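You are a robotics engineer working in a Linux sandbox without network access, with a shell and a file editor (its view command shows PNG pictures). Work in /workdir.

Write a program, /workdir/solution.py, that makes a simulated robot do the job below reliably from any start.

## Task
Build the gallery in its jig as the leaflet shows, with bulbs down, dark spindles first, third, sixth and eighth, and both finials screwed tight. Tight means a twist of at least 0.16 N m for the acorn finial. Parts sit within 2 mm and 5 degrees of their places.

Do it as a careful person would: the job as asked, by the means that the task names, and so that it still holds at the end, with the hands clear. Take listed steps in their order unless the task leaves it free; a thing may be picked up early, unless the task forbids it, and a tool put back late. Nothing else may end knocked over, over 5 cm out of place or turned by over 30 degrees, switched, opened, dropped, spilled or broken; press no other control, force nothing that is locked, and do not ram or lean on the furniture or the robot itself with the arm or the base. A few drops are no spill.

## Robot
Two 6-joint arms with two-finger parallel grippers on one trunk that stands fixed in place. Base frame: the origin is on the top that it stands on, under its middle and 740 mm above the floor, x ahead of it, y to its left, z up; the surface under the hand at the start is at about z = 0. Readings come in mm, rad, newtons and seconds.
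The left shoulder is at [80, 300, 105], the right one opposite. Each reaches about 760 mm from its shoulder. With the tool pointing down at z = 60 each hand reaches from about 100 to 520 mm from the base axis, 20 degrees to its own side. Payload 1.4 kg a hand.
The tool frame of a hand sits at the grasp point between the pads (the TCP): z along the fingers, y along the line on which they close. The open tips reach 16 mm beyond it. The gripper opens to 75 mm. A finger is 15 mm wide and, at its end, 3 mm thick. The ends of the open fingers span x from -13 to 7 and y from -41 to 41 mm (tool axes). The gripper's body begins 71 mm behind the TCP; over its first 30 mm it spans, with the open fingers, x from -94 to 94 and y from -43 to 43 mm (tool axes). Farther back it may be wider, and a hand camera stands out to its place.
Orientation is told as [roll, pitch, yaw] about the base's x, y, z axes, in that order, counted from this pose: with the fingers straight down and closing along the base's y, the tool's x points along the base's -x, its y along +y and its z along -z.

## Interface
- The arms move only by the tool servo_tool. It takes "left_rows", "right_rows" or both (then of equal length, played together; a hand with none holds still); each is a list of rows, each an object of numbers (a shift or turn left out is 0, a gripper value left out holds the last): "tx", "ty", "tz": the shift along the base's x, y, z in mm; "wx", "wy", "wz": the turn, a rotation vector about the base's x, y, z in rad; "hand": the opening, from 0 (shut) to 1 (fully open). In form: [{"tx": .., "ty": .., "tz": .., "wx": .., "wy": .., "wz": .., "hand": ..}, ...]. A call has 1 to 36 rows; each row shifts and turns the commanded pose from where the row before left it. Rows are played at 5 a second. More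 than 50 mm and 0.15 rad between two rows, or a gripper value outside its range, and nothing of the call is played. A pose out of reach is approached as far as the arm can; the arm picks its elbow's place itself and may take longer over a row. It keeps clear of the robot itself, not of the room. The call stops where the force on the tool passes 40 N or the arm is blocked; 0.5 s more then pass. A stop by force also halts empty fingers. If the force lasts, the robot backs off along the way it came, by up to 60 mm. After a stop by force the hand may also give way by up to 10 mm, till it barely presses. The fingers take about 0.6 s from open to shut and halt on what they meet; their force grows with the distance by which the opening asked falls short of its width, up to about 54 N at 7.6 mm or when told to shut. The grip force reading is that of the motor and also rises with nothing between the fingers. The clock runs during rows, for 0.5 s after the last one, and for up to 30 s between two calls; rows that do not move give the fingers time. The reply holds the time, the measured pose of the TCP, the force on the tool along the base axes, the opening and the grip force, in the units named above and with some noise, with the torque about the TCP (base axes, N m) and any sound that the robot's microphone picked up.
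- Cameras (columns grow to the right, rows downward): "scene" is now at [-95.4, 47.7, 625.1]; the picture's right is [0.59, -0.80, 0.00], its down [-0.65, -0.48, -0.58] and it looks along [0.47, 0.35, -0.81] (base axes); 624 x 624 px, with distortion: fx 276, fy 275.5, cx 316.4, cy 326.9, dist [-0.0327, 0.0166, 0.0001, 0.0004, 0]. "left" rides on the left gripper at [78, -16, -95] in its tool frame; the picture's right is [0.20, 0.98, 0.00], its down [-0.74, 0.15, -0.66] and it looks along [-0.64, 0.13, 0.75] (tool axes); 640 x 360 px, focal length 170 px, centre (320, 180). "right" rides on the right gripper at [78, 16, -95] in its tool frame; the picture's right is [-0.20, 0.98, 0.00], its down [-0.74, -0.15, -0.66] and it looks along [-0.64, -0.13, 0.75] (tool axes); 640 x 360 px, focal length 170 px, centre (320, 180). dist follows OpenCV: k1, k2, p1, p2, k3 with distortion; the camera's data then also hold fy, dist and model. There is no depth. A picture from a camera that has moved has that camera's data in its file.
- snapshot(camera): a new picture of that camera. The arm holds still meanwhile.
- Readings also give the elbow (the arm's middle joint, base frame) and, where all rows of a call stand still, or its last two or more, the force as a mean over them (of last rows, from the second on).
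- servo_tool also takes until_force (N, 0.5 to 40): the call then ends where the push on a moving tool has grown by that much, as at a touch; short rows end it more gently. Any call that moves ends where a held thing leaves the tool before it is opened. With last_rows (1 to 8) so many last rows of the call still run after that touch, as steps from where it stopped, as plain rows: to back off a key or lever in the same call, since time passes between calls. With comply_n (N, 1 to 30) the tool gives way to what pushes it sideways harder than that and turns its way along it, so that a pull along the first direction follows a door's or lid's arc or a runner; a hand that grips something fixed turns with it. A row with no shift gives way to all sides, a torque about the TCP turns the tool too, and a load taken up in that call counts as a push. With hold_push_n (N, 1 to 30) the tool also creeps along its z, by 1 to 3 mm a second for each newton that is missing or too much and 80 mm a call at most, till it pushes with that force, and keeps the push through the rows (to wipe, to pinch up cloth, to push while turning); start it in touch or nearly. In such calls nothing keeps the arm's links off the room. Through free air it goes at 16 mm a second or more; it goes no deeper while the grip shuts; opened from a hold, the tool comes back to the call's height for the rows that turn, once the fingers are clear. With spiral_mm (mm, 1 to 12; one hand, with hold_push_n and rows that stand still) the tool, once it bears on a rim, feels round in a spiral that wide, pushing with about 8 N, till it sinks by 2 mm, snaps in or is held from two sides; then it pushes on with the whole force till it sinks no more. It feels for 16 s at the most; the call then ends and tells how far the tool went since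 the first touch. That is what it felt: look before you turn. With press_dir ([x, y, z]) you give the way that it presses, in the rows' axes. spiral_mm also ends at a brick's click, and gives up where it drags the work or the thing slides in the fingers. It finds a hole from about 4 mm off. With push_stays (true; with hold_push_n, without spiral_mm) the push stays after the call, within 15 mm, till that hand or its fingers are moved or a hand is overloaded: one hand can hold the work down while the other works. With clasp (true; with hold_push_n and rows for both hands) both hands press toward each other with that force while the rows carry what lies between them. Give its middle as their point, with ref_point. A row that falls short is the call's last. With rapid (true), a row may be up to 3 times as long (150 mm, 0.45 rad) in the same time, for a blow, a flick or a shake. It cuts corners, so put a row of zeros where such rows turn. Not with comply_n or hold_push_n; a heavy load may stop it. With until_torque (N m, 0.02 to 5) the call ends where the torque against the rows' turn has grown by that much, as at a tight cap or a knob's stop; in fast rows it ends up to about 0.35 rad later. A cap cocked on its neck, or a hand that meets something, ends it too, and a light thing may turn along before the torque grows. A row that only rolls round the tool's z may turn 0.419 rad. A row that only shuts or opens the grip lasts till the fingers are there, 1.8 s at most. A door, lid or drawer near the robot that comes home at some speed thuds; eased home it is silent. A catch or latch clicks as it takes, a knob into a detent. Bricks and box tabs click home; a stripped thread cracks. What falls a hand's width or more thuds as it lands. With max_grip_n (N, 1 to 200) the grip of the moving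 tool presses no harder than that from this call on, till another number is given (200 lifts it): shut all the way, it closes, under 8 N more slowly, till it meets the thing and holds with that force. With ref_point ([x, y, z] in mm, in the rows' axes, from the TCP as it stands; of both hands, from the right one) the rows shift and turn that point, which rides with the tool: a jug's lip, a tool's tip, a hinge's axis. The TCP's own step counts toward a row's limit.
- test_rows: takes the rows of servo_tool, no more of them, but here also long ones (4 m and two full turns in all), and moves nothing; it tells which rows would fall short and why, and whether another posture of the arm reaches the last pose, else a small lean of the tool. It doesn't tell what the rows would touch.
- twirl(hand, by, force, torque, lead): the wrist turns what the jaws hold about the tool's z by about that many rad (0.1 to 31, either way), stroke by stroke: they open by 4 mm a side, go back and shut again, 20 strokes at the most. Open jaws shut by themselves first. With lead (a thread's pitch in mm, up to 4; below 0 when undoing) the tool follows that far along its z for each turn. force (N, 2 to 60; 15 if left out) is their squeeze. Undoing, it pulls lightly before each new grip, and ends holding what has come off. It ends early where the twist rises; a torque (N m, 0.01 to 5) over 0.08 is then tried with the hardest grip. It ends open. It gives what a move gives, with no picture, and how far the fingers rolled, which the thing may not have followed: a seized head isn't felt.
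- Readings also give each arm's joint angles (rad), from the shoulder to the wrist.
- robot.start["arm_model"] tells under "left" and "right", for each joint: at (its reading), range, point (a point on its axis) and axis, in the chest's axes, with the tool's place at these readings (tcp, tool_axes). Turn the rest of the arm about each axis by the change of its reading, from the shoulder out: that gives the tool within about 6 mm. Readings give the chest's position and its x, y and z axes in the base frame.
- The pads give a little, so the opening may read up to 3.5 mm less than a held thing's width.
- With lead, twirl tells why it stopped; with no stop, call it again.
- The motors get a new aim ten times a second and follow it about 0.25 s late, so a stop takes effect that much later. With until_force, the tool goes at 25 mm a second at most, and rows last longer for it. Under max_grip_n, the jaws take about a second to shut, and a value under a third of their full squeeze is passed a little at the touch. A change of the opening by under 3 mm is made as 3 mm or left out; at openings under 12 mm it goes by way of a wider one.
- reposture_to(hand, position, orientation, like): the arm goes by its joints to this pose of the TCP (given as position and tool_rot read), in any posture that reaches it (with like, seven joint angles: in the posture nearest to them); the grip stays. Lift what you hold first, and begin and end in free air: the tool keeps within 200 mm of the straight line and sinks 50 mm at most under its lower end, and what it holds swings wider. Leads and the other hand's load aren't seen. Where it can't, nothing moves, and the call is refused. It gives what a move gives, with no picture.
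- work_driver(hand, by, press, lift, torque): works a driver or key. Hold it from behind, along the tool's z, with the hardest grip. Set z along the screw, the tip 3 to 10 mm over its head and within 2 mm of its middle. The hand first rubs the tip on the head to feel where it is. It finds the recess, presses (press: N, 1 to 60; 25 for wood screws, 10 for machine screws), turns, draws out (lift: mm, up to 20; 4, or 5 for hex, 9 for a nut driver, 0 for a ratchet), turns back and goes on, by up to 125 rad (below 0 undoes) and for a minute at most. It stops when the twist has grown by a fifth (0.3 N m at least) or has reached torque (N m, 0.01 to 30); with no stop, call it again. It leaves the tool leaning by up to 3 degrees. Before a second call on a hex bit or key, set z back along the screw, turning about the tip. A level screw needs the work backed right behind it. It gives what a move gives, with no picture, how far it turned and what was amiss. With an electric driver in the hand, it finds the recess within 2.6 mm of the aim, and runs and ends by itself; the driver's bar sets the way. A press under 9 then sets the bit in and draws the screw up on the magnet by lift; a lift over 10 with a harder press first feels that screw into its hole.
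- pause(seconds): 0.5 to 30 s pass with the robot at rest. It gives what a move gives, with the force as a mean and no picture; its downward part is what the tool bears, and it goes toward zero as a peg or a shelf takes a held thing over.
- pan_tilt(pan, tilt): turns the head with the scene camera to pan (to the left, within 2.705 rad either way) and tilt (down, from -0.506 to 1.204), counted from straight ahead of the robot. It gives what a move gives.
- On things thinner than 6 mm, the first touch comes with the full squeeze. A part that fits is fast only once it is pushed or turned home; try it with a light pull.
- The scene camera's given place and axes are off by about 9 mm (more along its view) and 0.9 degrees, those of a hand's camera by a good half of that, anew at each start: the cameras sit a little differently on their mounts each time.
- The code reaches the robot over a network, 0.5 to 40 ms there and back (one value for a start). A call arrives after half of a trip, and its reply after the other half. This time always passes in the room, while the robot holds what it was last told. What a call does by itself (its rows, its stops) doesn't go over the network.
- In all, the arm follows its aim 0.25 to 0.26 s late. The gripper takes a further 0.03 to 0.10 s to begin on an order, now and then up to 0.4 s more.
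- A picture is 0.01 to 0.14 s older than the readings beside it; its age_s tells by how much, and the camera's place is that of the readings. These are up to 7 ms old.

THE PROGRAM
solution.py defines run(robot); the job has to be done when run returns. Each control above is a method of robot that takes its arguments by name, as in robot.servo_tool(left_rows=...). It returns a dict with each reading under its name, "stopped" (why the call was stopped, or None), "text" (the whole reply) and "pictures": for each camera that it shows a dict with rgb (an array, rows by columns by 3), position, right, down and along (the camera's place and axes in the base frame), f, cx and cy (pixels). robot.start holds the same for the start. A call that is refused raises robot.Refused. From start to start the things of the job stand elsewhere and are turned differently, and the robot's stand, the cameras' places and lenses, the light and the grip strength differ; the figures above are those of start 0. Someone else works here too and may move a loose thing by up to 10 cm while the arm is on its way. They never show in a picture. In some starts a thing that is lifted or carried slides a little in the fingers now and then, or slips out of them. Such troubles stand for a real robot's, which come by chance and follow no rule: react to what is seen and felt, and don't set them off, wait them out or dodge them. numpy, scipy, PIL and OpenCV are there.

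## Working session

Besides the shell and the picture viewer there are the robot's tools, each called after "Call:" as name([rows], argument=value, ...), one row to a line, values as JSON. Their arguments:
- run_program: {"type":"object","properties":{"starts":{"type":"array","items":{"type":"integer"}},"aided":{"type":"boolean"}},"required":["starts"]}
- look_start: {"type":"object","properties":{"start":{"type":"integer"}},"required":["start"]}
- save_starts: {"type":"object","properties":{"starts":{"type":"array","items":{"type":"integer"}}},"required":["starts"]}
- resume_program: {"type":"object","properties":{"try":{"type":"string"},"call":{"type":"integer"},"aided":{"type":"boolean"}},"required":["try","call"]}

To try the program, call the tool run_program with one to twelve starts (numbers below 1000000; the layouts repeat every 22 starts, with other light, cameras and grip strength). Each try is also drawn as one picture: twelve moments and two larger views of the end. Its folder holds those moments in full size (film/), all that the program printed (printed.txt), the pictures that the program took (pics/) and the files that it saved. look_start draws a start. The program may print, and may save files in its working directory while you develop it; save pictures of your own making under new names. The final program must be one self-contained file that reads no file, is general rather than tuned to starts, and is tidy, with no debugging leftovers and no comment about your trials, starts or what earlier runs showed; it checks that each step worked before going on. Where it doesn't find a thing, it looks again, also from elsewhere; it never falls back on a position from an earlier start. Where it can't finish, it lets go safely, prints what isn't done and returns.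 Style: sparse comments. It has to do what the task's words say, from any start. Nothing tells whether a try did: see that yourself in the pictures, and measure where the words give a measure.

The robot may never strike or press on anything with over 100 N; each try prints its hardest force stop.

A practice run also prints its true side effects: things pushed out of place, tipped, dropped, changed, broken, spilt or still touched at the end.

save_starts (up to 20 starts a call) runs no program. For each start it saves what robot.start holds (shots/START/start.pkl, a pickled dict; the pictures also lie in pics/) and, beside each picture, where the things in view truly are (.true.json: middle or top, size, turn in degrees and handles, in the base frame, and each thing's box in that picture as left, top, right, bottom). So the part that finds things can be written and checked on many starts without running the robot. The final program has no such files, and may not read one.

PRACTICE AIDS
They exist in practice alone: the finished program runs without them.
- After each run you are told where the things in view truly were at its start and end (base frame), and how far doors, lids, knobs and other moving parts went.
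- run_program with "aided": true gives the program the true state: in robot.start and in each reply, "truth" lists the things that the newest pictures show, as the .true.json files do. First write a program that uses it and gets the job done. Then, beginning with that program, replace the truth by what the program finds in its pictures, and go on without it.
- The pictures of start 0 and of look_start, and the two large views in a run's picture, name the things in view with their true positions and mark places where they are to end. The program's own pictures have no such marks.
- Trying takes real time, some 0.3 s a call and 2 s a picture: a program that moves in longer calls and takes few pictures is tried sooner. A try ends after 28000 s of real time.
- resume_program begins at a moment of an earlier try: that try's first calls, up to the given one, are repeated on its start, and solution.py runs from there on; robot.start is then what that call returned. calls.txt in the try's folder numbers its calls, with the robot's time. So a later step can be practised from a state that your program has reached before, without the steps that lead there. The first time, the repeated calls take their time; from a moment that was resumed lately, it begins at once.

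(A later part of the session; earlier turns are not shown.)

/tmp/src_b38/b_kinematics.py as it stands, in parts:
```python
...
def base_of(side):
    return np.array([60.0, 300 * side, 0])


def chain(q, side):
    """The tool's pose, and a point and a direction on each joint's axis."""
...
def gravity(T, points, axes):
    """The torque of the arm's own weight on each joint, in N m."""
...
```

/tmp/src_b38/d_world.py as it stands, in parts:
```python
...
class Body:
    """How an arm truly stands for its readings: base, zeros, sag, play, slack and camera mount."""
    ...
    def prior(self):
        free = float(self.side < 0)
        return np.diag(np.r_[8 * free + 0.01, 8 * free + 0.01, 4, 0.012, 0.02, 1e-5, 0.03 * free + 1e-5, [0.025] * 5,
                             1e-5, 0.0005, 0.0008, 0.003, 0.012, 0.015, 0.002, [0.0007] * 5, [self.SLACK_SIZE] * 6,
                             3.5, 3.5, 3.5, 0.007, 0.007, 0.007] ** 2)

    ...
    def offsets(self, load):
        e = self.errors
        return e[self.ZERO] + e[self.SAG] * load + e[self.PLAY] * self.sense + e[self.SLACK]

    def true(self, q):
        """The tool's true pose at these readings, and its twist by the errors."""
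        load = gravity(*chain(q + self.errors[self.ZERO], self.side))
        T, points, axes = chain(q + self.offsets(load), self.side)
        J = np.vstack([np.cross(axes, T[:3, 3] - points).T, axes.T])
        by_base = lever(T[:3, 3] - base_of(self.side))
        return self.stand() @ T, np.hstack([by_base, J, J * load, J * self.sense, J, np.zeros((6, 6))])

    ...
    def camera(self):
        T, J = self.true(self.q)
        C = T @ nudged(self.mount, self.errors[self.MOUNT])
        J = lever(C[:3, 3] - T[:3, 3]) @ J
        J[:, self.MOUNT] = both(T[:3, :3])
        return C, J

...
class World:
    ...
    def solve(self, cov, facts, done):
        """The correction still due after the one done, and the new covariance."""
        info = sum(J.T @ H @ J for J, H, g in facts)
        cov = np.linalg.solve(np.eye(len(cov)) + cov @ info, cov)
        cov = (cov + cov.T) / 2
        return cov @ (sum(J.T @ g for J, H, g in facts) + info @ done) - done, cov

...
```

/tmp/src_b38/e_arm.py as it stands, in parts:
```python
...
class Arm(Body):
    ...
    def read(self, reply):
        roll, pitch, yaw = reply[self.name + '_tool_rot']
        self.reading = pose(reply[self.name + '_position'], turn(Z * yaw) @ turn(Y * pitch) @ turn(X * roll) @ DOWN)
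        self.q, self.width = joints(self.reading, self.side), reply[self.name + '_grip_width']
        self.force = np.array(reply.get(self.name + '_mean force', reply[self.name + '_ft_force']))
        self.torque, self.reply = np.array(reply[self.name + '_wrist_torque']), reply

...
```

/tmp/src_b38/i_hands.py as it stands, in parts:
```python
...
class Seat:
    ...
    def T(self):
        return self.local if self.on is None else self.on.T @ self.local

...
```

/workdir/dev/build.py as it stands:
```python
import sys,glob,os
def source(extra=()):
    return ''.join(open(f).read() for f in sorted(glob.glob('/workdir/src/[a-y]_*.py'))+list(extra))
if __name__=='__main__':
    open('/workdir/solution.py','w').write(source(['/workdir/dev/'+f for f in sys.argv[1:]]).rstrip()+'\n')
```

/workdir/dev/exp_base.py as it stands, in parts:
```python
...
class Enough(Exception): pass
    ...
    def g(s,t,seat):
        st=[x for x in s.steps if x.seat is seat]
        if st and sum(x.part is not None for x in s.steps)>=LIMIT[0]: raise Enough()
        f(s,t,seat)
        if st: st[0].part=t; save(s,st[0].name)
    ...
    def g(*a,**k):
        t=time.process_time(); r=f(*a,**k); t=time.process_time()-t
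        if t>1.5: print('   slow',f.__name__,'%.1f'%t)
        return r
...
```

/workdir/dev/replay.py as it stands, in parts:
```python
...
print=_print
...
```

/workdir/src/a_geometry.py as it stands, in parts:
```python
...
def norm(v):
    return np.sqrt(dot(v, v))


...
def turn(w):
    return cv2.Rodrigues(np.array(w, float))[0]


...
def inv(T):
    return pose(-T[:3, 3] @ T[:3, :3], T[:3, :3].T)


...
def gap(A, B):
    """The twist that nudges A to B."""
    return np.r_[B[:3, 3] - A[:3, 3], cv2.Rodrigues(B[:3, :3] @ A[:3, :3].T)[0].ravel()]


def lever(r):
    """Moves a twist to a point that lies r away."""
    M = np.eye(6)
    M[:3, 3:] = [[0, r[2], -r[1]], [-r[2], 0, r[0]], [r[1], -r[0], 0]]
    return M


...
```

```bash
cd /workdir && cat /tmp/r3.py; echo -----; cat /tmp/r5.py; echo ----; cat /tmp/r4.py; ls -la /tmp/cam_039*; cat dev/replay.py; cat dev/exp_base.py
```

```text
exec(open('/workdir/dev/replay.py').read())
import re
np.set_printoptions(precision=1,suppress=True,linewidth=200)
for run in sys.argv[1:]:
    low=[]; allr=[]
    for l in open(f'/workdir/runs/{run}/log.txt'):
        m=re.match(r'  look (\d+) \[\d+\] t\d+ \[.*?\] (.*)',l)
        if m:
            ms=[int(x[-2:] if not x[-3:].isdigit() else x[-3:]) if x[-2:].isdigit() else int(x[-1]) for x in m[2].split('[')[0].split() if x[0]!='*' and x[:2] not in('le',)]
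            if len(ms)>=2:
                allr.append(np.mean(ms))
                if np.mean(ms)<66: low.append(int(m[1]))
    print(run,len(allr),np.percentile(allr,[5,25,50]),len(low))
    for k in low:
        out=[]
        for sd in (0,3):
            J,v=state(run,k); a=v.arm; w=J.world; i=a.index.start+np.arange(3); w.cov[i,i]+=sd**2; e0=a.errors[:3].copy()
            seen=w.absorb(v,w.things); out.append((rating(s for t,s in seen.items() if t.arm is None),sum(s[1] for t,s in seen.items() if t.arm is None)))
        print('   ',k,'%.2f -> %.2f share %.1f'%(out[0][0],out[1][0],out[0][1]),a.errors[:3]-e0,'q',a.q,'***' if out[1][0]>out[0][0]+.08 else '',flush=True)
-----
exec(open('/workdir/dev/sv.py').read())
np.set_printoptions(precision=1,suppress=True,linewidth=200)
for d in sorted(glob.glob('/workdir/runs/03[79]*')):
    run=d.split('/')[-1]; n=len(glob.glob(d+'/st*.pk'))
    if n<60: continue
    J,v=state(run,60); e=J.arms[0].errors; t=[x for x in layout(int(run.split('start')[1])) if 'jig' in x['name']][0]
    yaw=(heading(J.jig.T[:3,0])-np.radians(t['yaw'])+np.pi/2)%np.pi-np.pi/2; c=np.array(t['centre'])*[1,1,0]
    off=J.jig.T[:3,3]+turn(Z*yaw)@(base_of(1)-c)-base_of(1)
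    print(run,'off',off[:2],'yaw %.0f'%(yaw*1e3),'base',e[2:5]*[1,1e3,1e3],'zero',e[7:12]*1e3,'sag',e[13:18]*1e3,'mount',e[30:]*MR)
----
exec(open('/workdir/dev/replay.py').read())
for run in sys.argv[1:]:
    out=[]; n=len(glob.glob(f'/workdir/runs/{run}/st*.pk'))
    for k in range(1,n+1):
        J,v=state(run,k); a=v.arm; w=J.world
        if a.side<0 or (run=='039_start205' and k>143): continue
        th=[t for t in w.things if t.arm is None]
        for t in th:
            if t.kind in('jig','stand','board','foot rail','leaflet') and np.trace(w.cov[t.index,t.index][:3,:3])<3:
                w.cov[t.index]=0; w.cov[:,t.index]=0
        w.cov[a.index]=0; w.cov[:,a.index]=0
        i=a.index.start+np.arange(3); w.cov[i,i]=3.5**2
        i=a.index.start+np.arange(36)[Body.SLACK]; w.cov[i,i]=0.004**2
        i=a.index.start+np.arange(36)[Body.MOUNT][3:]; w.cov[i,i]=0.005**2
        a.errors=a.errors.copy(); a.errors[Body.SLACK]=0
        C0=a.camera()[0]; e0=a.errors.copy(); seen=w.absorb(v,th); C,Jc=a.camera(); S=Jc@w.cov[a.index,a.index]@Jc.T
        out.append(dict(k=k,q=a.q,sense=a.sense,C=C,C0=C0,S=S,e=e0,mount=a.mount,r=rating(seen.values()),jig=J.jig.T,held=a.held is not None))
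    pickle.dump(out,open(f'/tmp/cam_{run}.pk','wb')); print(run,len(out),flush=True)
-rw-r--r-- 1 agent agent 211438 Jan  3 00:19 /tmp/cam_039_start111.pk
-rw-r--r-- 1 agent agent 237465 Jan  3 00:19 /tmp/cam_039_start120.pk
-rw-r--r-- 1 agent agent 217562 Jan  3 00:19 /tmp/cam_039_start200.pk
-rw-r--r-- 1 agent agent 216390 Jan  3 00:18 /tmp/cam_039_start205.pk
-rw-r--r-- 1 agent agent 226748 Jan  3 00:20 /tmp/cam_039_start216.pk
-rw-r--r-- 1 agent agent 272687 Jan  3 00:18 /tmp/cam_039_start218.pk
import sys,json,glob,os; sys.path.insert(0,'/workdir/dev'); os.makedirs('/tmp/rp',exist_ok=True)
import build; _cwd=os.getcwd(); os.chdir('/tmp/rp'); exec(build.source(['/workdir/dev/devlib.py','/workdir/dev/exp_base.py'])); os.chdir(_cwd)
print=_print
from PIL import Image
class NoRobot:
    start={}; Refused=Exception
def load(path): return restore(NoRobot(),path)
def picture(run,n,name='left'):
    p=f'/workdir/runs/{run}/pics/{n:03d}_{name}'; d=json.load(open(p+'.json')); d['rgb']=np.array(Image.open(p+'.png').convert('RGB')); return d
def state(run,k):
    u=Up(open(f'/workdir/runs/{run}/st{k:03d}.pk','rb')); u.spy=Spy(NoRobot()); n,(J,png,f,c,T,arm,st)=u.load()
    v=View(dict(rgb=cv2.imdecode(png,1),f=f,cx=c[0]+.35,cy=c[1]+.35,position=T[:3,3],right=T[:3,0],down=T[:3,1],along=T[:3,2]),arm)
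    return J,v
def mocked(J):
    exec(open('/workdir/dev/mock.py').read().split("if __name__")[0],globals()); mockify(); m=Mock(0)
    for a in J.arms: m.T[a.name]=a.sent; m.w[a.name]=a.width; a.read(m.reply())
    J.robot._r=m; globals()['save']=lambda *a:None; return m
def explain():
    global route
    _r=route
    def route(arm,room,goal,widths,load):
        r=_r(arm,room,goal,widths,load)
        if r is None:
            for nm,q in (('start',joints(arm.sent,arm.side)),('goal',goal)):
                for lift in (0,25,30,35,40):
                    q=raised(q,arm.side,lift) if lift else q; T=arm.true(q)[0]; _,p,ax=chain(q,arm.side)
                    print(nm,q,T[:3,3],np.array([room.hand_clearance(T,arm.side,max(widths),50),room.clearance(*arm_balls(p,ax,arm.side),50),elbow_room(T,p,arm.side),room.clearance(carry(T,load[0]),0,50) if load else 0]))
            raise SystemExit
        return r
LOG=open("log.txt","w",buffering=1); _print=print
def print(*a,file=None,**k): _print(*a,file=LOG,**k)
class Spy:
    def __init__(s,robot): s._r=robot; s.start=robot.start; s.Refused=robot.Refused; s.n=0; s.truth=robot.start.get('truth'); s.t=0
    def __getattr__(s,name):
        if name.startswith('_'): raise AttributeError(name)
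        f=getattr(s._r,name)
        def call(**k):
            r=f(**k); s.n+=1; s.t=r.get('time',s.t)
            if 'truth' in r: s.truth=r['truth']
            if r.get('stopped'): print('  [%d] stopped:'%s.n,r['stopped'])
            for l in r['text'].split('\n'):
                if l and not l.startswith(('left_','right_','time','chest','head pan','left joints allow','right joints allow','stopped','picture','left picture','right picture')) and name!='snapshot': print('  [%d]'%s.n,l[:300])
            return r
        return call
class Pk(pickle.Pickler):
    def persistent_id(s,o):
        if isinstance(o,Spy): return ('spy',)
        if isinstance(o,View): return ('none',)
        if isinstance(o,Shape):
            for k,v in SHAPES.items():
                if v is o: return ('shape',k)
        if isinstance(o,type) and globals().get(o.__name__) is o and o.__module__==Spy.__module__: return ('cls',o.__name__)
class Up(pickle.Unpickler):
    def persistent_load(s,p): return s.spy if p[0]=='spy' else None if p[0]=='none' else SHAPES[p[1]] if p[0]=='shape' else globals()[p[1]]
def save(job,name):
    with open(name.replace(' ','_')+'.pkl','wb') as f: Pk(f).dump((job.robot.n,job))
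    print('CHECKPOINT',name,'call',job.robot.n,'t %.0f'%job.robot.t)
checkpoint=save
def restore(robot,path):
    u=Up(open(path,'rb')); u.spy=Spy(robot); u.spy.n,job=u.load()
    for a in job.arms:
        if robot is not None and a.name+'_position' in robot.start: a.read(robot.start)
    return job
DUMP=[True]; NL=[0,None]; _study=Scout.study; MR=np.array([1,1,1,1e3,1e3,1e3])
def dev_study(s,v):
    if NL[1] is not v and DUMP[0]:
        with open('st%03d.pk'%(NL[0]+1),'wb') as f: Pk(f).dump((s.robot.n,(s,cv2.imencode('.png',v.rgb)[1],v.f,v.centre,v.T,v.arm,v.state)))
    a=v.arm; C0=a.camera()[0]; h0=a.held and a.held.T; _study(s,v); again=NL[1] is v; NL[0]+=not again; NL[1]=v
    print('  %s %d [%d] t%.0f'%('also' if again else 'look',NL[0],s.robot.n,s.robot.t),(gap(C0,v.T)*MR).round(1),' '.join('%s%s%.0f'%('*'*(t is a.held),t.kind[:2],t.match*100) for t in s.world.things if t.share>.05),'' if a.held is None else (gap(h0,a.held.T)*MR).round(1))
    if not again: cv2.imwrite('ov%03d.jpg'%NL[0],overlay(v,s.world)[...,::-1])
    return v
Scout.study=dev_study
_pick=Scout.pick_out
def dev_pick(s,t,views,wanted):
    t0=time.process_time(); r=_pick(s,t,views,wanted)
    print('PICK',t.kind,'none' if t.T is None else '%s axis %s lean %.0f rating %.2f'%(t.middle.round(),t.T[:3,2 if t.kind in SMALL else 0],np.degrees(lean(t.T)),rating(r.values())),' '.join('%.0f'%(100*m) for m,_ in r.values()),'%.1fs'%(time.process_time()-t0)); return r
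Scout.pick_out=dev_pick
_plan=Hands.plan
def dev_plan(s,t,seat,v):
    t0=time.process_time(); a,g,S,to=r=_plan(s,t,seat,v); H=t.T@S@g.T
    print('PLAN',t.kind,t.middle.round(),'lean %.0f'%np.degrees(lean(t.T)),a.name,'tilt %.0f cost %.1f'%(np.degrees(g.tilt),g.cost),'z',H[:3,2],'yz %.2f'%H[2,1],'direct' if to is seat else 'STOP %s %s'%(to.T[:3,3].round(),to.T[:3,2]),'%.1fs'%(time.process_time()-t0)); return r
Hands.plan=dev_plan
_go=Arm.go
def dev_go(a,T,step=15,**k):
    r=_go(a,T,step,**k)
    if step==2.5: print('    press [%d] to z %.1f miss'%(a.robot.n,T[2,3]),(gap(T,a.tool)*MR).round(1),'F',a.force.round(),'w',a.width)
    return r
Arm.go=dev_go
_let=Hands.let_go
def dev_let(s,a,seat,S,left):
    print('BIAS %.1f'%sys._getframe(1).f_locals['bias']) if sys._getframe(1).f_locals['bias'] else 0
    t=a.held; _let(s,a,seat,S,left); print('LETGO',t.kind,'left %.1f'%left,'lost' if t.T is None else np.round(seat.misfit(t),2),'match %.2f'%t.match)
Hands.let_go=dev_let
_sw=Builder.stroke_for
def dev_sw(s,f,seat):
    a,g,p,q=r=_sw(s,f,seat); print('STROKE',a.name,'tilt %.0f span %.2f'%(np.degrees(g.tilt),p-q)); return r
Builder.stroke_for=dev_sw
_play=Arm.play
def dev_play(a,poses,width=None,**k):
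    r=_play(a,poses,width,**k); f=sys._getframe(2)
    if sys._getframe(1).f_code.co_name=='swing_to' and a.width<32:
        L=f.f_locals; tw=a.torque[2]+np.cross(a.tool[:3,3]-L['seat'].T[:3,3],a.force)[2]/1000
        print('   screw [%d] az %.2f twist %.3f prev excess %.3f z %.2f lift %.1f'%(a.robot.n,L['angle']-L['step'],tw,L['excess'][-1],L['height'],L['lift']),a.force,a.width,'tips %.1f'%(carry(inv(L['seat'].T)@a.tool,FINGER_TIP)[:,2].min()))
    return r
Arm.play=dev_play
LIMIT=[99]
class Enough(Exception): pass
def wrap_step(name):
    f=getattr(Builder,name)
    def g(s,t,seat):
        st=[x for x in s.steps if x.seat is seat]
        if st and sum(x.part is not None for x in s.steps)>=LIMIT[0]: raise Enough()
        f(s,t,seat)
        if st: st[0].part=t; save(s,st[0].name)
    setattr(Builder,name,g)
wrap_step('install'); wrap_step('fasten')
_ins=Builder.inspect
def dev_ins(s):
    _ins(s); print('INSPECT',' | '.join('%s %s'%(x.name[0]+x.name[-1],'-' if x.part is None else '%.1f %.1f'%x.seat.misfit(x.part)[:2]) for x in s.steps))
Builder.inspect=dev_ins
_ver=Hands.verify
def dev_ver(s,a,t):
    r=_ver(s,a,t); print('VERIFY',t.kind,r,'%.2f'%t.match); return r
Hands.verify=dev_ver
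def timed(f):
    def g(*a,**k):
        t=time.process_time(); r=f(*a,**k); t=time.process_time()-t
        if t>1.5: print('   slow',f.__name__,'%.1f'%t)
        return r
    return g
route=timed(route)
def get(job,kind): return [t for t in job.world.things if t.kind==kind]
def tell(job,word):
    for t in job.robot.truth or []:
        if word in t['name']: print('   truth',t['name'],t['centre'],t.get('yaw'),t.get('tilt'))
def say(a,tag): print('  ',tag,'tool',a.tool[:3,3],'lag',gap(a.sent,a.reading)[:3],'F',a.force,'M',a.torque,'w',a.width,a.reply[a.name+'_grasp_force'])
_try=Scout.try_travel
def dev_try(s,a,T,width=None):
    r=_try(s,a,T,width)
    if not r:
        print('   no way to',T[:3,3],T[:3,2],'q',a.aim(T))
        with open('noway%d.pk'%s.robot.n,'wb') as f: Pk(f).dump((s.robot.n,(s,a,T,width)))
    return r
Scout.try_travel=dev_try
QLOG=open('q.txt','w',buffering=1)
_play3=_play
def _play(a,poses,width=None,**k):
    r=_play3(a,poses,width,**k)
    if r and 'left_joint angles' in a.reply: QLOG.write(' '.join('%.5f'%x for x in (a.robot.n,a.side,*joints(a.sent,a.side),*a.q,*a.force,*a.torque,*a.sense,*a.reply[a.name+'_joint angles']))+'\n')
    return r
```

```bash
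cd /workdir && cat > /tmp/r6.py <<'EOF'
exec(open('/workdir/dev/replay.py').read())
np.set_printoptions(precision=1,suppress=True,linewidth=220)
def feats(d,side=1):
    b=Body(side); b.q,b.sense,b.mount,b.errors=d['q'],d['sense'],d['mount'],E.copy()
    C,J=b.camera(); T,Jt=b.true(b.q)
    load=gravity(*chain(b.q+b.errors[b.ZERO],side)); Tq,pts,axs=chain(b.q+b.offsets(load),side)
    Jq=J[:,6:12]; ex={}
    ex['gain']=(Jq*(b.q-[0,.5,1.4,1.2,1.57,0]),[.01]*6)
    ex['ecc']=(np.hstack([Jq*np.sin(b.q),Jq*np.cos(b.q)]),[.01]*12)
    ex['ecc2']=(np.hstack([Jq*np.sin(2*b.q),Jq*np.cos(2*b.q)]),[.005]*12)
    # link frames
    R=turn(Z*-side*b.q[0]); Rs=[R]
    for a in b.q[1:4]: R=R@turn(Y*a); Rs.append(R)
    R=R@turn(X*-side*(b.q[4]-np.pi/2)); Rs.append(R)
    ex['len']=(np.hstack([np.vstack([R,0*R]) for R in Rs]),[2]*15)
    ex['tilt']=(np.hstack([lever(C[:3,3]-pts[min(k+1,5)])[:,3:]@R for k,R in enumerate(Rs)]),[.008]*15)
    # bending of the base under the arm's moment
    out=Rs[0][:,1]
    ex['bend']=((lever(C[:3,3]-base_of(side))[:,3:]@out*load[1])[:,None],[.002])
    ex['sagbig']=(J[:,12:18],[1e-5,.003,.004,.02,.05,.05])
    ex['playbig']=(J[:,18:24],[.005]*6)
    cp=[(i,j) for i in range(6) for j in range(6) if i!=j]
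    ex['couple']=(np.array([Jq[:,i]*(b.q[j]-[0,.5,1.4,1.2,1.57,0][j]) for i,j in cp]).T,[.005]*30)
    return gap(C,d['C']),J,ex,Jq
res={}
for run in ('205','111','200','218','120','216'):
    D=[d for d in pickle.load(open(f'/tmp/cam_039_start{run}.pk','rb')) if d['r']>.68 and d['k']>20]
    E=D[len(D)//2]['e'].copy(); E[Body.SLACK]=0
    F=[feats(d) for d in D]
    P0=np.diag(Body(1).prior())**.5; P0[:2]=5; P0[5]=.01; P0[6]=1e-5; P0[24:30]=1e-6
    line=[]
    for names in ([],['gain'],['ecc'],['ecc','ecc2'],['len'],['tilt'],['bend'],['sagbig'],['playbig'],['couple'],['len','tilt'],['len','tilt','ecc']):
        sd=np.r_[P0,np.concatenate([F[0][2][n][1] for n in names]+[[]])]
        H=np.diag(sd**-2.); g=np.zeros(len(sd)); rows=[]; 
        for d,(r,J,ex,Jq) in zip(D,F):
            A=np.hstack([J]+[ex[n][0] for n in names]); S=d['S']+Jq@Jq.T*.0012**2+np.diag([.2]*3+[.001]*3)**2
            W=np.linalg.inv(S); H+=A.T@W@A; g+=A.T@W@r; rows.append((A,W,r))
        x=np.linalg.solve(H,g); chi=sum(r@W@r for A,W,r in rows)-g@x; ev=chi+np.linalg.slogdet(H*np.outer(sd,sd))[1]
        rr=np.array([norm((r-A@x)[:3]) for A,W,r in rows])
        print(run,len(D),'+'.join(names).ljust(14),'chi %.0f ev %.0f'%(chi,ev),'rms %.2f max %.1f'%(np.sqrt((rr**2).mean()),rr.max()),(x[36:]/sd[36:]) if len(names)==1 and len(x)<52 else '')
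EOF
python /tmp/r6.py
```

```text
205 107                chi 2205 ev 2368 rms 1.83 max 8.4 
205 107 gain           chi 2128 ev 2321 rms 1.76 max 8.3 [-0.1  0.6 -0.4 -0.7 -0.5  0. ]
205 107 ecc            chi 1999 ev 2212 rms 1.75 max 7.8 [-0.1  0.5  1.  -0.8  1.5  0.2  0.4 -0.5  0.2  0.3  0.8  0.1]
205 107 ecc+ecc2       chi 1860 ev 2101 rms 1.68 max 7.4 
205 107 len            chi 1902 ev 2100 rms 1.71 max 6.9 [-1.  -0.2 -0.3  0.2 -0.2 -0.2  0.2 -0.2 -1.2 -1.  -0.2  0.5 -1.   0.7 -0.6]
205 107 tilt           chi 1933 ev 2136 rms 1.79 max 7.8 [ 0.1 -1.   0.9  0.4 -0.8 -0.1  0.4 -1.1 -0.6  1.1  0.9 -1.2  1.1  0.   3.1]
205 107 bend           chi 2198 ev 2367 rms 1.81 max 8.4 [-0.2]
205 107 sagbig         chi 2192 ev 2369 rms 1.82 max 8.3 [ 0.   0.1 -0.8 -0.1 -0.  -0.6]
205 107 playbig        chi 2204 ev 2388 rms 1.83 max 8.4 [-0.1  0.   0.1 -0.   0.   0.1]
205 107 couple         chi 1535 ev 1818 rms 1.54 max 7.1 
205 107 len+tilt       chi 1788 ev 2021 rms 1.70 max 7.0 
205 107 len+tilt+ecc   chi 1625 ev 1903 rms 1.65 max 6.4 
111 107                chi 375 ev 529 rms 0.87 max 2.7 
111 107 gain           chi 350 ev 529 rms 0.85 max 2.6 [ 0.2  0.2 -0.1 -0.1 -0.1  0. ]
111 107 ecc            chi 342 ev 536 rms 0.83 max 2.6 [ 0.2  0.1  0.1  0.2 -0.4 -0.1 -0.1 -0.5  0.1  0.2  0.2 -0.1]
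111 107 ecc+ecc2       chi 335 ev 551 rms 0.82 max 2.6 
111 107 len            chi 367 ev 548 rms 0.88 max 2.7 [ 0.2 -0.   0.  -0.1 -0.  -0.2  0.  -0.  -0.3  0.  -0.  -0.3  0.   0.2  0.1]
111 107 tilt           chi 363 ev 548 rms 0.87 max 2.7 [ 0.1  0.  -0.3 -0.   0.1  0.1 -0.1  0.1  0.3  0.1 -0.4 -0.2  0.1  0.  -0.2]
111 107 bend           chi 373 ev 531 rms 0.87 max 2.7 [-0.2]
111 107 sagbig         chi 374 ev 541 rms 0.87 max 2.7 [ 0.   0.  -0.  -0.1  0.1  0.1]
111 107 playbig        chi 373 ev 548 rms 0.87 max 2.7 [ 0.1 -0.   0.  -0.  -0.1  0.1]
111 107 couple         chi 328 ev 574 rms 0.84 max 2.7 
111 107 len+tilt       chi 353 ev 562 rms 0.87 max 2.8 
111 107 len+tilt+ecc   chi 330 ev 573 rms 0.84 max 2.9 
200 117                chi 734 ev 899 rms 1.17 max 4.1 
200 117 gain           chi 709 ev 903 rms 1.16 max 4.1 [ 0.  -0.1  0.1  0.3  0.2  0.1]
200 117 ecc            chi 697 ev 912 rms 1.16 max 4.0 [-0.   0.1 -0.4 -0.1 -0.2  0.1 -0.2  0.5 -0.1 -0.5  0.5  0. ]
200 117 ecc+ecc2       chi 685 ev 926 rms 1.15 max 4.0 
200 117 len            chi 704 ev 905 rms 1.16 max 3.8 [-0.3  0.  -0.   0.1  0.  -0.  -0.2  0.   0.3  0.   0.  -0.   0.   0.2  0.3]
200 117 tilt           chi 707 ev 915 rms 1.15 max 3.9 [-0.1 -0.3 -0.4  0.1 -0.4  0.  -0.1 -0.3  0.1 -0.1  0.  -0.1 -0.1 -0.2 -0.4]
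200 117 bend           chi 734 ev 904 rms 1.17 max 4.0 [-0.]
200 117 sagbig         chi 733 ev 911 rms 1.17 max 4.1 [ 0.   0.   0.1  0.1 -0.  -0.2]
200 117 playbig        chi 733 ev 919 rms 1.17 max 4.1 [ 0.  -0.1  0.1  0.1 -0.   0.1]
200 117 couple         chi 637 ev 923 rms 1.16 max 4.3 
200 117 len+tilt       chi 689 ev 928 rms 1.15 max 3.7 
200 117 len+tilt+ecc   chi 643 ev 925 rms 1.13 max 3.9 
218 140                chi 1075 ev 1245 rms 0.93 max 2.5 
218 140 gain           chi 948 ev 1149 rms 0.89 max 2.3 [ 0.1  2.5  0.   0.1  1.3 -0.1]
218 140 ecc            chi 860 ev 1081 rms 0.90 max 1.9 [ 0.1  0.7  0.3 -0.1 -0.5 -0.1 -0.   2.5 -0.1 -0.3 -0.6  0. ]
218 140 ecc+ecc2       chi 761 ev 1011 rms 0.87 max 2.1 
218 140 len            chi 950 ev 1157 rms 0.90 max 2.2 [-0.4 -0.  -0.2 -0.1 -0.   0.2  0.2 -0.  -0.2 -0.3 -0.  -1.1 -0.3 -0.   0.8]
218 140 tilt           chi 999 ev 1209 rms 0.95 max 2.4 [ 0.2 -0.3  0.2  0.2 -0.3 -0.2 -0.2 -0.4 -0.1  0.5 -0.2  0.4  0.5  0.1 -0.5]
218 140 bend           chi 1072 ev 1248 rms 0.94 max 2.6 [0.1]
218 140 sagbig         chi 1070 ev 1253 rms 0.93 max 2.5 [ 0.   0.2 -0.4  0.1 -0.1  0. ]
218 140 playbig        chi 1074 ev 1266 rms 0.93 max 2.5 [ 0.1 -0.  -0.  -0.  -0.  -0. ]
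218 140 couple         chi 763 ev 1058 rms 0.87 max 1.9 
218 140 len+tilt       chi 850 ev 1091 rms 0.88 max 2.0 
218 140 len+tilt+ecc   chi 750 ev 1036 rms 0.85 max 1.9 
120 130                chi 585 ev 745 rms 0.87 max 2.5 
120 130 gain           chi 561 ev 747 rms 0.85 max 2.7 [ 0.  -0.2 -0.2  0.4  0.5 -0.1]
120 130 ecc            chi 550 ev 752 rms 0.84 max 2.3 [ 0.1 -0.2  0.3 -0.2  0.8 -0.1 -0.2 -0.5  0.2 -0.4 -0.   0.1]
120 130 ecc+ecc2       chi 546 ev 770 rms 0.84 max 2.3 
120 130 len            chi 549 ev 739 rms 0.81 max 2.5 [-0.3 -0.1  0.  -0.  -0.1 -0.3 -0.1 -0.1  0.3  0.1 -0.1  0.3  0.1  0.4 -0.1]
120 130 tilt           chi 562 ev 758 rms 0.86 max 2.7 [-0.1  0.  -0.2  0.1  0.   0.2 -0.1  0.2 -0.2 -0.4 -1.  -0.2 -0.4 -0.1  0.8]
120 130 bend           chi 577 ev 742 rms 0.85 max 2.4 [-0.3]
120 130 sagbig         chi 585 ev 758 rms 0.87 max 2.5 [ 0.   0.   0.1 -0.1 -0.1  0. ]
120 130 playbig        chi 585 ev 766 rms 0.87 max 2.5 [-0.   0.  -0.   0.  -0.1 -0. ]
120 130 couple         chi 495 ev 753 rms 0.77 max 2.3 
120 130 len+tilt       chi 536 ev 757 rms 0.82 max 2.7 
120 130 len+tilt+ecc   chi 509 ev 765 rms 0.79 max 2.5 
216 122                chi 656 ev 821 rms 0.85 max 2.8 
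216 122 gain           chi 629 ev 822 rms 0.83 max 3.0 [ 0.1  0.6  0.1  0.2  0.4 -0. ]
216 122 ecc            chi 598 ev 809 rms 0.85 max 3.1 [ 0.2  0.3 -0.1  0.8  0.7  0.1  0.   0.9 -0.   0.1  0.1  0.2]
216 122 ecc+ecc2       chi 569 ev 805 rms 0.83 max 3.3 
216 122 len            chi 630 ev 827 rms 0.84 max 2.7 [-0.3 -0.1 -0.2  0.2 -0.1  0.1 -0.  -0.1 -0.3 -0.2 -0.1  0.2 -0.2  0.4 -0. ]
216 122 tilt           chi 615 ev 817 rms 0.85 max 3.0 [-0.   0.2  0.1  0.1  0.1  0.   0.1  0.2 -0.5 -0.6 -0.3 -0.4 -0.6  0.3  0.3]
216 122 bend           chi 656 ev 825 rms 0.85 max 2.8 [-0.1]
216 122 sagbig         chi 655 ev 833 rms 0.85 max 2.8 [ 0.   0.1  0.2 -0.1 -0.1  0.2]
216 122 playbig        chi 655 ev 841 rms 0.85 max 2.8 [ 0.1  0.   0.  -0.  -0.   0.1]
216 122 couple         chi 579 ev 855 rms 0.84 max 2.8 
216 122 len+tilt       chi 603 ev 832 rms 0.85 max 2.9 
216 122 len+tilt+ecc   chi 556 ev 827 rms 0.83 max 2.8 
```

```bash
cd /workdir && cat > /tmp/r7.py <<'EOF'
src=open('/tmp/r6.py').read().split('res={}')[0]; exec(src)
run='205'
D=[d for d in pickle.load(open(f'/tmp/cam_039_start{run}.pk','rb')) if d['r']>.6 and d['k']>1]
E=D[len(D)//2]['e'].copy(); E[Body.SLACK]=0
F=[feats(d) for d in D]
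sd=np.diag(Body(1).prior())**.5; sd[:2]=5; sd[5]=.01; sd[6]=1e-5; sd[24:30]=1e-6
w=np.ones(len(D))
for it in range(6):
    H=np.diag(sd**-2.); g=np.zeros(len(sd)); rows=[]
    for k,(d,(r,J,ex,Jq)) in enumerate(zip(D,F)):
        S=d['S']+Jq@Jq.T*.0012**2+np.diag([.2]*3+[.001]*3)**2
        W=np.linalg.inv(S); H+=w[k]*J.T@W@J; g+=w[k]*J.T@W@r; rows.append((J,W,r,Jq))
    x=np.linalg.solve(H,g); w=np.array([1/(1+(r-A@x)@W@(r-A@x)/8) for A,W,r,_ in rows])
np.set_printoptions(precision=1)
for d,(A,W,r,Jq) in zip(D,rows):
    e=r-A@x
    if d['k']%4==0 or norm(e[:3])>2.5: print(d['k'],'H' if d['held'] else ' ','%.2f'%d['r'],np.round(d['q'],1),d['C'][:3,3].round(),e*MR,'dq',np.linalg.solve(Jq,e)*1e3, 'jig',d['jig'][:2,3])
EOF
python /tmp/r7.py
```

```text
4   0.63 [-1.3  0.9  0.7  1.1  1.  -0.9] [121. 747. 136.] [-0.1 -0.1 -1.2 -3.1 -1.6  2.8] dq [-1.1  1.4  2.2 -2.3 -1.5  2.8] jig [216.5 336.1]
8   0.83 [-1.2  0.8  0.7  1.3  1.5 -0.1] [191. 646. 205.] [-0.4  0.4  0.1 -0.3  0.1 -0.5] dq [-1.   2.5 -4.8  2.6 -0.5 -1.4] jig [216.5 336.1]
12   0.71 [-1.4  0.9  0.6  1.3  1.9  0.8] [200. 728. 163.] [-0.4  0.3  0.4 -2.3  0.3 -0.3] dq [ -0.9   8.2 -16.9  10.6  -0.4  -1.2] jig [216.6 336.2]
16 H 0.71 [-0.5 -0.4  2.3  1.1  1.5  1.1] [230. 256. 164.] [1.7 0.6 0.1 0.5 5.8 0.7] dq [ 2.2 10.5 -7.5  2.1  3.   3. ] jig [216.8 335.9]
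20   0.85 [ 1.3 -0.4  2.3  0.9  1.6  0.2] [ 53. 185. 151.] [ 0.1  1.   0.8  3.6  4.3 -2.1] dq [-2.6 -0.4 -1.3  6.1 -4.5 -3.4] jig [216.6 335.9]
24   0.83 [ 1.3  0.   1.8  1.1  1.5 -0. ] [ 81. 112. 196.] [-0.2  0.7  0.7  2.7  1.4 -0.6] dq [ 0.1 -1.  -0.5  4.4 -0.8 -0.3] jig [216.6 335.8]
28   0.78 [-0.6 -0.3  2.   1.3  1.7  0.9] [232. 302. 217.] [ 0.9 -0.8  0.4 -0.6  1.9 -0.8] dq [ 6.5  3.3 -3.7  3.4  1.1  5.7] jig [216.6 335.8]
32 H 0.82 [-0.5 -0.4  2.1  1.3  1.7  1. ] [228. 277. 202.] [-0.  -0.4  0.2 -0.6 -0.7 -0.3] dq [ 1.7 -1.   0.3  0.6 -0.8  1.5] jig [216.5 335.9]
36 H 0.78 [-0.4 -0.4  2.1  1.3  1.7  1.2] [231. 251. 213.] [ 0.8  0.1  0.6 -0.2  1.2  3.1] dq [ 0.5  3.1 -4.1  3.   0.4  3.7] jig [216.6 335.8]
40   0.81 [1.  0.2 1.7 1.  1.5 0.2] [151.  82. 169.] [ 0.1  0.7  0.6  1.2  0.4 -1.2] dq [-0.9 -1.3 -0.4  2.9 -0.  -2.1] jig [216.5 335.8]
44   0.85 [ 0.9 -0.2  2.   0.9  1.5  0. ] [139. 166. 179.] [-0.8 -0.6  0.6  4.1  0.3  1.6] dq [ 4.6  1.9 -3.1  4.6  4.3  5.1] jig [216.5 335.8]
48   0.79 [ 0.1 -0.6  2.2  1.2  1.6  0.3] [111. 250. 200.] [ 0.3 -0.  -0.2 -1.  -1.3  0.7] dq [-1.3 -0.3  0.6 -1.8 -1.  -0.2] jig [216.5 335.8]
52 H 0.84 [ 0.2 -0.4  2.1  1.2  1.5  0.1] [118. 253. 205.] [ 0.1 -0.2 -0.1 -0.8 -0.1 -0.6] dq [ 1.   0.5  0.2 -1.  -0.6  0.5] jig [216.5 335.8]
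56 H 0.82 [ 0.4 -0.5  2.2  1.1  1.6  0.3] [105. 224. 197.] [-0.  -0.1 -0.2 -0.5  1.3 -1.2] dq [ 0.9  1.   0.7 -0.6 -1.1 -0.1] jig [216.5 335.8]
60   0.82 [-1.2  0.6  1.2  0.7  1.6  0.1] [216. 663. 115.] [-1.1  0.2 -0.2  2.6 -0.2  1.8] dq [-2.5 -3.2  5.6 -5.   0.3 -0.9] jig [216.5 335.7]
64   0.83 [-1.5  0.5  1.6  0.3  1.7  0.1] [114. 685.  71.] [ 0.1 -0.3  1.1 -2.4 -0.2  3.6] dq [-0.3 -0.8 -3.6  7.3  1.8  2.8] jig [216.5 335.7]
68 H 0.78 [ 1.4 -0.4  2.2  1.5  2.3 -1.1] [184. 229. 305.] [ 0.1 -0.6  0.   4.8  0.9  2.4] dq [-1.2  4.6 -1.3  2.7 -0.6  1.6] jig [216.6 335.7]
72   0.76 [-1.1  0.4  1.6  1.   1.4 -1.1] [113. 617. 129.] [ -1.    1.   -3.9   5.1 -11.6  -1.3] dq [ -5.2  -2.6  14.  -20.5  -8.4  -6. ] jig [216.5 335.6]
73   0.78 [-1.1  0.4  1.7  0.9  1.4 -1.1] [114. 619. 112.] [-0.3  1.2 -3.5  6.  -9.5 -3.9] dq [ -3.   -1.1  11.5 -19.2  -6.3  -6.5] jig [216.6 335.7]
76   0.80 [-0.3 -0.4  2.   1.4  1.7  1.2] [229. 238. 227.] [-0.2  0.1 -0.1  0.9 -3.4  1.1] dq [-1.2 -3.3  2.  -2.2 -0.1 -0.1] jig [216.5 335.7]
80 H 0.74 [-0.4 -0.3  1.9  1.5  1.5  1.1] [229. 254. 260.] [ 0.2  2.  -0.  -0.7  0.8 -0.8] dq [ -9.7   4.7  -2.5  -1.4  -0.2 -10.5] jig [216.5 335.7]
84   0.77 [-0.9  0.9  0.9  1.   1.6  1.8] [477. 695. 125.] [ 0.7 -1.9  1.1  3.8 -0.6 -2.4] dq [ 3.3 -8.2 11.2 -6.3  1.9  0.5] jig [216.5 335.7]
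85 H 0.60 [-1.1  0.8  1.1  1.3  1.8 -1.1] [113. 689. 162.] [ -3.6   0.9  -4.7 -10.5 -11.6   8.9] dq [-10.3   4.8   4.4  -6.3 -14.6  -4.1] jig [216.5 335.7]
86 H 0.61 [-1.1  0.8  1.1  1.3  1.8 -1.1] [113. 688. 160.] [ -3.8   1.   -4.3 -10.8 -10.6   8.5] dq [-10.7   4.5   3.8  -4.9 -13.7  -4.8] jig [216.5 335.7]
88   0.77 [-1.6  0.3  1.1  1.5  1.1 -1.3] [-37. 617. 244.] [-0.2 -0.2  0.3  1.   0.8  1.5] dq [-0.4 -1.1  0.5 -0.8  0.9  1. ] jig [216.5 335.7]
92   0.80 [-1.4  0.4  1.3  1.2  1.3 -0.9] [ 43. 618. 201.] [-0.2 -1.  -1.1  5.2 -1.2 -1.7] dq [  0.2  -9.3  16.2 -11.9  -0.6  -1.5] jig [216.5 335.7]
96   0.78 [-1.7  0.6  1.5  1.   0.9  1.3] [149. 713. 161.] [ 0.9  0.3 -1.1 -2.9 -2.   1.4] dq [ 2.3  2.1  2.2 -3.8 -2.   4.3] jig [216.5 335.7]
98 H 0.77 [-1.5 -0.9  2.6  0.6  0.4 -0.8] [ 93. 418. 103.] [-2.6  0.9  1.1  0.3 -9.5  5.6] dq [-32.9   9.2 -10.1  23.6 -25.7 -27.3] jig [216.5 335.7]
99   0.78 [-1.4 -0.9  2.5  0.7  0.5 -0.8] [ 95. 418. 134.] [ -2.5   1.1   1.2  11.8 -12.4   1.4] dq [-33.6  -0.8  -6.2  19.1 -30.7 -29.2] jig [216.5 335.7]
100   0.78 [-1.  -0.2  1.8  1.5  1.5  1.9] [296. 453. 278.] [ 0.1 -0.7 -0.5  0.1  0.5 -0.5] dq [ 2.4 -2.   3.4 -1.2  0.5  1.9] jig [216.5 335.7]
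104   0.73 [-1.  -0.2  1.9  1.4  1.5  1.9] [296. 456. 241.] [-1.  -0.2 -0.4  0.7 -1.7  1.5] dq [-3.1 -4.4  5.9 -3.  -1.  -1.6] jig [216.6 335.7]
108   0.71 [-1.  -0.2  1.9  1.4  1.5  1.9] [296. 456. 241.] [-0.8  0.2 -0.2 -1.1 -1.5  2.9] dq [-3.6 -2.6  3.5 -0.9 -1.9 -0.7] jig [216.6 335.7]
112   0.78 [-1.1  1.   0.7  0.9  1.7  0.3] [306. 693. 101.] [-0.3 -0.7  0.9  2.5 -0.9 -1.7] dq [ 0.4 -9.4 13.8 -7.3 -0.3 -1.3] jig [215.9 336. ]
114 H 0.71 [-0.8  0.7  1.2  1.4  2.3  1.9] [388. 594.  39.] [ -2.4  -0.9  -3.8 -27.    1.7  -1. ] dq [ -8.4   6.7   4.4  -7.3 -14.1 -22. ] jig [215.9 336. ]
116   0.64 [-1.3  0.4  1.1  1.5  1.1 -1.3] [ 65. 633. 242.] [ 1.5 -0.4 -0.5  3.8 -2.8 -5.4] dq [ 4.4 -6.2  9.5 -7.3 -1.9 -0.8] jig [216.  335.8]
120   0.86 [-1.1  0.4  1.2  1.2  1.3 -0.9] [139. 612. 203.] [ 0.  -0.4 -0.3  3.1 -1.5 -1.9] dq [ 1.  -4.8  7.4 -5.8 -0.1 -0.9] jig [215.9 336. ]
122   0.62 [-1.   0.4  1.2  1.2  1.7  0.8] [309. 539. 205.] [ 1.   0.2  3.4  6.8 -3.1  4.8] dq [  1.4  -1.9 -12.8   8.5   2.    6. ] jig [215.9 336. ]
124   0.73 [-1.4  0.7  1.5  1.   0.9  1.3] [271. 670. 162.] [ 1.7  0.7 -0.3 -1.3  0.7 -1.5] dq [ 3.7  4.6 -7.   2.2  0.1  2.7] jig [216.1 335.9]
125 H 0.74 [ 1.5 -0.8  2.4  1.2  2.7  1.2] [ 80. 200. 116.] [-9.5  2.4  1.6 -2.8  8.4 -0.9] dq [ 86.1  57.1 -35.6 187.6  14.  227.2] jig [216.1 335.9]
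126 H 0.76 [ 1.5 -0.8  2.4  1.2  2.7  1.2] [ 80. 200. 116.] [-9.6  2.3  1.6 -3.5  8.6 -1.1] dq [ 86.4  56.9 -35.6 187.4  13.7 227.6] jig [216.1 335.9]Traceback (most recent call last):
  File "/tmp/r7.py", line 17, in <module>
    if d['k']%4==0 or norm(e[:3])>2.5: print(d['k'],'H' if d['held'] else ' ','%.2f'%d['r'],np.round(d['q'],1),d['C'][:3,3].round(),e*MR,'dq',np.linalg.solve(Jq,e)*1e3, 'jig',d['jig'][:2,3])
                                                                                                                                                                               ~~~~~~~~^^^^^^
TypeError: 'NoneType' object is not subscriptable
```

```bash
cd /workdir && python - <<'EOF'
import numpy as np
np.set_printoptions(precision=3,suppress=True,linewidth=200)
Q=np.loadtxt('runs/039_start205/q.txt'); Q=Q[Q[:,1]>0]
q=Q[:,8:14]; r=Q[:,-7:]; r6=r[:,[0,1,3,4,5,6]]
print('std',(q-r6).std(0),'mean',(q-r6).mean(0)); i=np.argsort(-np.abs(q[:,4]-1.57))[:4]; print(q[i]); print(r[i])
EOF
cat > /tmp/r8.py <<'EOF'
src=open('/tmp/r6.py').read().split('res={}')[0]; exec(src)
for run in ('205','200','218','111'):
    D=[d for d in pickle.load(open(f'/tmp/cam_039_start{run}.pk','rb')) if d['r']>.66 and d['k']>20 and d['jig'] is not None]
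    E=D[len(D)//2]['e'].copy(); E[Body.SLACK]=0
    F=[feats(d) for d in D]
    for names,mul,base in (([],1,5),([],1,50),(['len'],10,50),(['tilt'],6,50),(['len','tilt'],6,50)):
        P0=np.diag(Body(1).prior())**.5; P0[:2]=base; P0[5]=.01; P0[6]=1e-5; P0[24:30]=1e-6
        sd=np.r_[P0,mul*np.concatenate([F[0][2][n][1] for n in names]+[[]])]
        H=np.diag(sd**-2.); g=np.zeros(len(sd)); rows=[]; 
        for d,(r,J,ex,Jq) in zip(D,F):
            A=np.hstack([J]+[ex[n][0] for n in names]); S=d['S']+Jq@Jq.T*.0012**2+np.diag([.2]*3+[.001]*3)**2
            W=np.linalg.inv(S); H+=A.T@W@A; g+=A.T@W@r; rows.append((A,W,r))
        x=np.linalg.solve(H,g); chi=sum(r@W@r for A,W,r in rows)-g@x
        rr=np.array([norm((r-A@x)[:3]) for A,W,r in rows])
        print(run,len(D),'+'.join(names).ljust(9),'chi %.0f'%chi,'rms %.2f max %.1f'%(np.sqrt((rr**2).mean()),rr.max()),x[:3],x[36:]*(1e3 if names==['tilt'] else 1) if len(names)==1 else '')
EOF
python /tmp/r8.py
```

```text
std [0.001 0.001 0.001 0.001 0.001 0.001] mean [ 0.  0. -0.  0.  0. -0.]
[[-1.486 -0.834  2.593  0.54   0.414 -0.83 ]
 [-1.487 -0.829  2.593  0.537  0.418 -0.826]
 [ 1.39  -0.944  2.57   0.972  2.72   1.028]
 [ 1.391 -0.898  2.558  0.95   2.718  1.039]]
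[[-1.485 -0.834  0.     2.594  0.539  0.414 -0.831]
 [-1.489 -0.827  0.     2.592  0.539  0.417 -0.829]
 [ 1.389 -0.942  0.     2.571  0.974  2.723  1.031]
 [ 1.391 -0.897  0.     2.559  0.949  2.717  1.04 ]]
205 99           chi 2064 rms 1.79 max 8.3 [-0.3  0.5 -2.3] 
205 99           chi 2064 rms 1.79 max 8.3 [-0.3  0.5 -2.3] 
205 99 len       chi 1777 rms 1.69 max 6.9 [-0.1  0.7 -0.1] [-1.8 -0.4 -2.6  2.1 -0.4 -0.3  0.6 -0.4 -2.4 -2.  -0.4  1.  -2.   1.3 -3.9]
205 99 tilt      chi 1719 rms 1.71 max 7.4 [-0.4  0.1 -1.8] [ -0.6 -39.5  17.7   3.3 -28.   -2.3   2.5 -44.7  -3.9  37.4   7.  -13.   37.4   5.3 108.2]
205 99 len+tilt  chi 1608 rms 1.66 max 6.8 [-0.2  0.2 -0.2] 
200 118           chi 736 rms 1.17 max 4.1 [-0.6  0.4  0. ] 
200 118           chi 736 rms 1.17 max 4.1 [-0.6  0.4  0. ] 
200 118 len       chi 706 rms 1.16 max 3.8 [-0.7  0.2 -0. ] [-0.7  0.1 -0.   0.7  0.1 -0.  -1.1  0.1  0.4 -0.   0.1 -0.1 -0.   0.4  2.1]
200 118 tilt      chi 708 rms 1.14 max 3.9 [-0.7  0.2 -0. ] [ -0.9  -9.7  -6.7   0.6 -16.9   0.3  -0.5 -10.3   0.7  -1.6   1.2  -0.6  -1.6  -1.3 -19. ]
200 118 len+tilt  chi 688 rms 1.14 max 3.7 [-0.7  0.3  0. ] 
218 148           chi 1121 rms 0.93 max 2.5 [0.2 0.2 0.1] 
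218 148           chi 1121 rms 0.93 max 2.5 [0.2 0.2 0.1] 
218 148 len       chi 988 rms 0.89 max 2.2 [ 0.3 -0.  -0.1] [-0.9 -0.  -1.5 -1.  -0.   0.3  1.8 -0.  -0.1 -0.6 -0.  -2.3 -0.6 -0.2  6. ]
218 148 tilt      chi 1036 rms 0.94 max 2.3 [ 0.2  0.3 -0.2] [  1.5 -11.1   3.3   1.1  -8.5  -1.4  -2.  -15.5  -0.5  14.1  -0.8   3.9  14.1   1.4 -27. ]
218 148 len+tilt  chi 883 rms 0.87 max 2.0 [ 0.4  0.  -0.2] 
111 109           chi 391 rms 0.88 max 2.7 [-0.   0.1 -0.2] 
111 109           chi 391 rms 0.88 max 2.7 [-0.   0.1 -0.2] 
111 109 len       chi 382 rms 0.87 max 2.7 [-0.   0.1 -0. ] [ 0.2 -0.2 -0.4 -1.1 -0.2 -0.4 -1.3 -0.2 -0.7  0.  -0.2 -0.6  0.   0.6  0.3]
111 109 tilt      chi 374 rms 0.88 max 2.8 [-0.1  0.1 -0.3] [ 0.6 -1.6 -3.7 -0.4  1.2  0.3 -1.3  6.8  2.5  4.8 -4.9 -3.5  4.8  1.  -6.9]
111 109 len+tilt  chi 365 rms 0.87 max 2.9 [-0.2  0.1 -0.1] 
```

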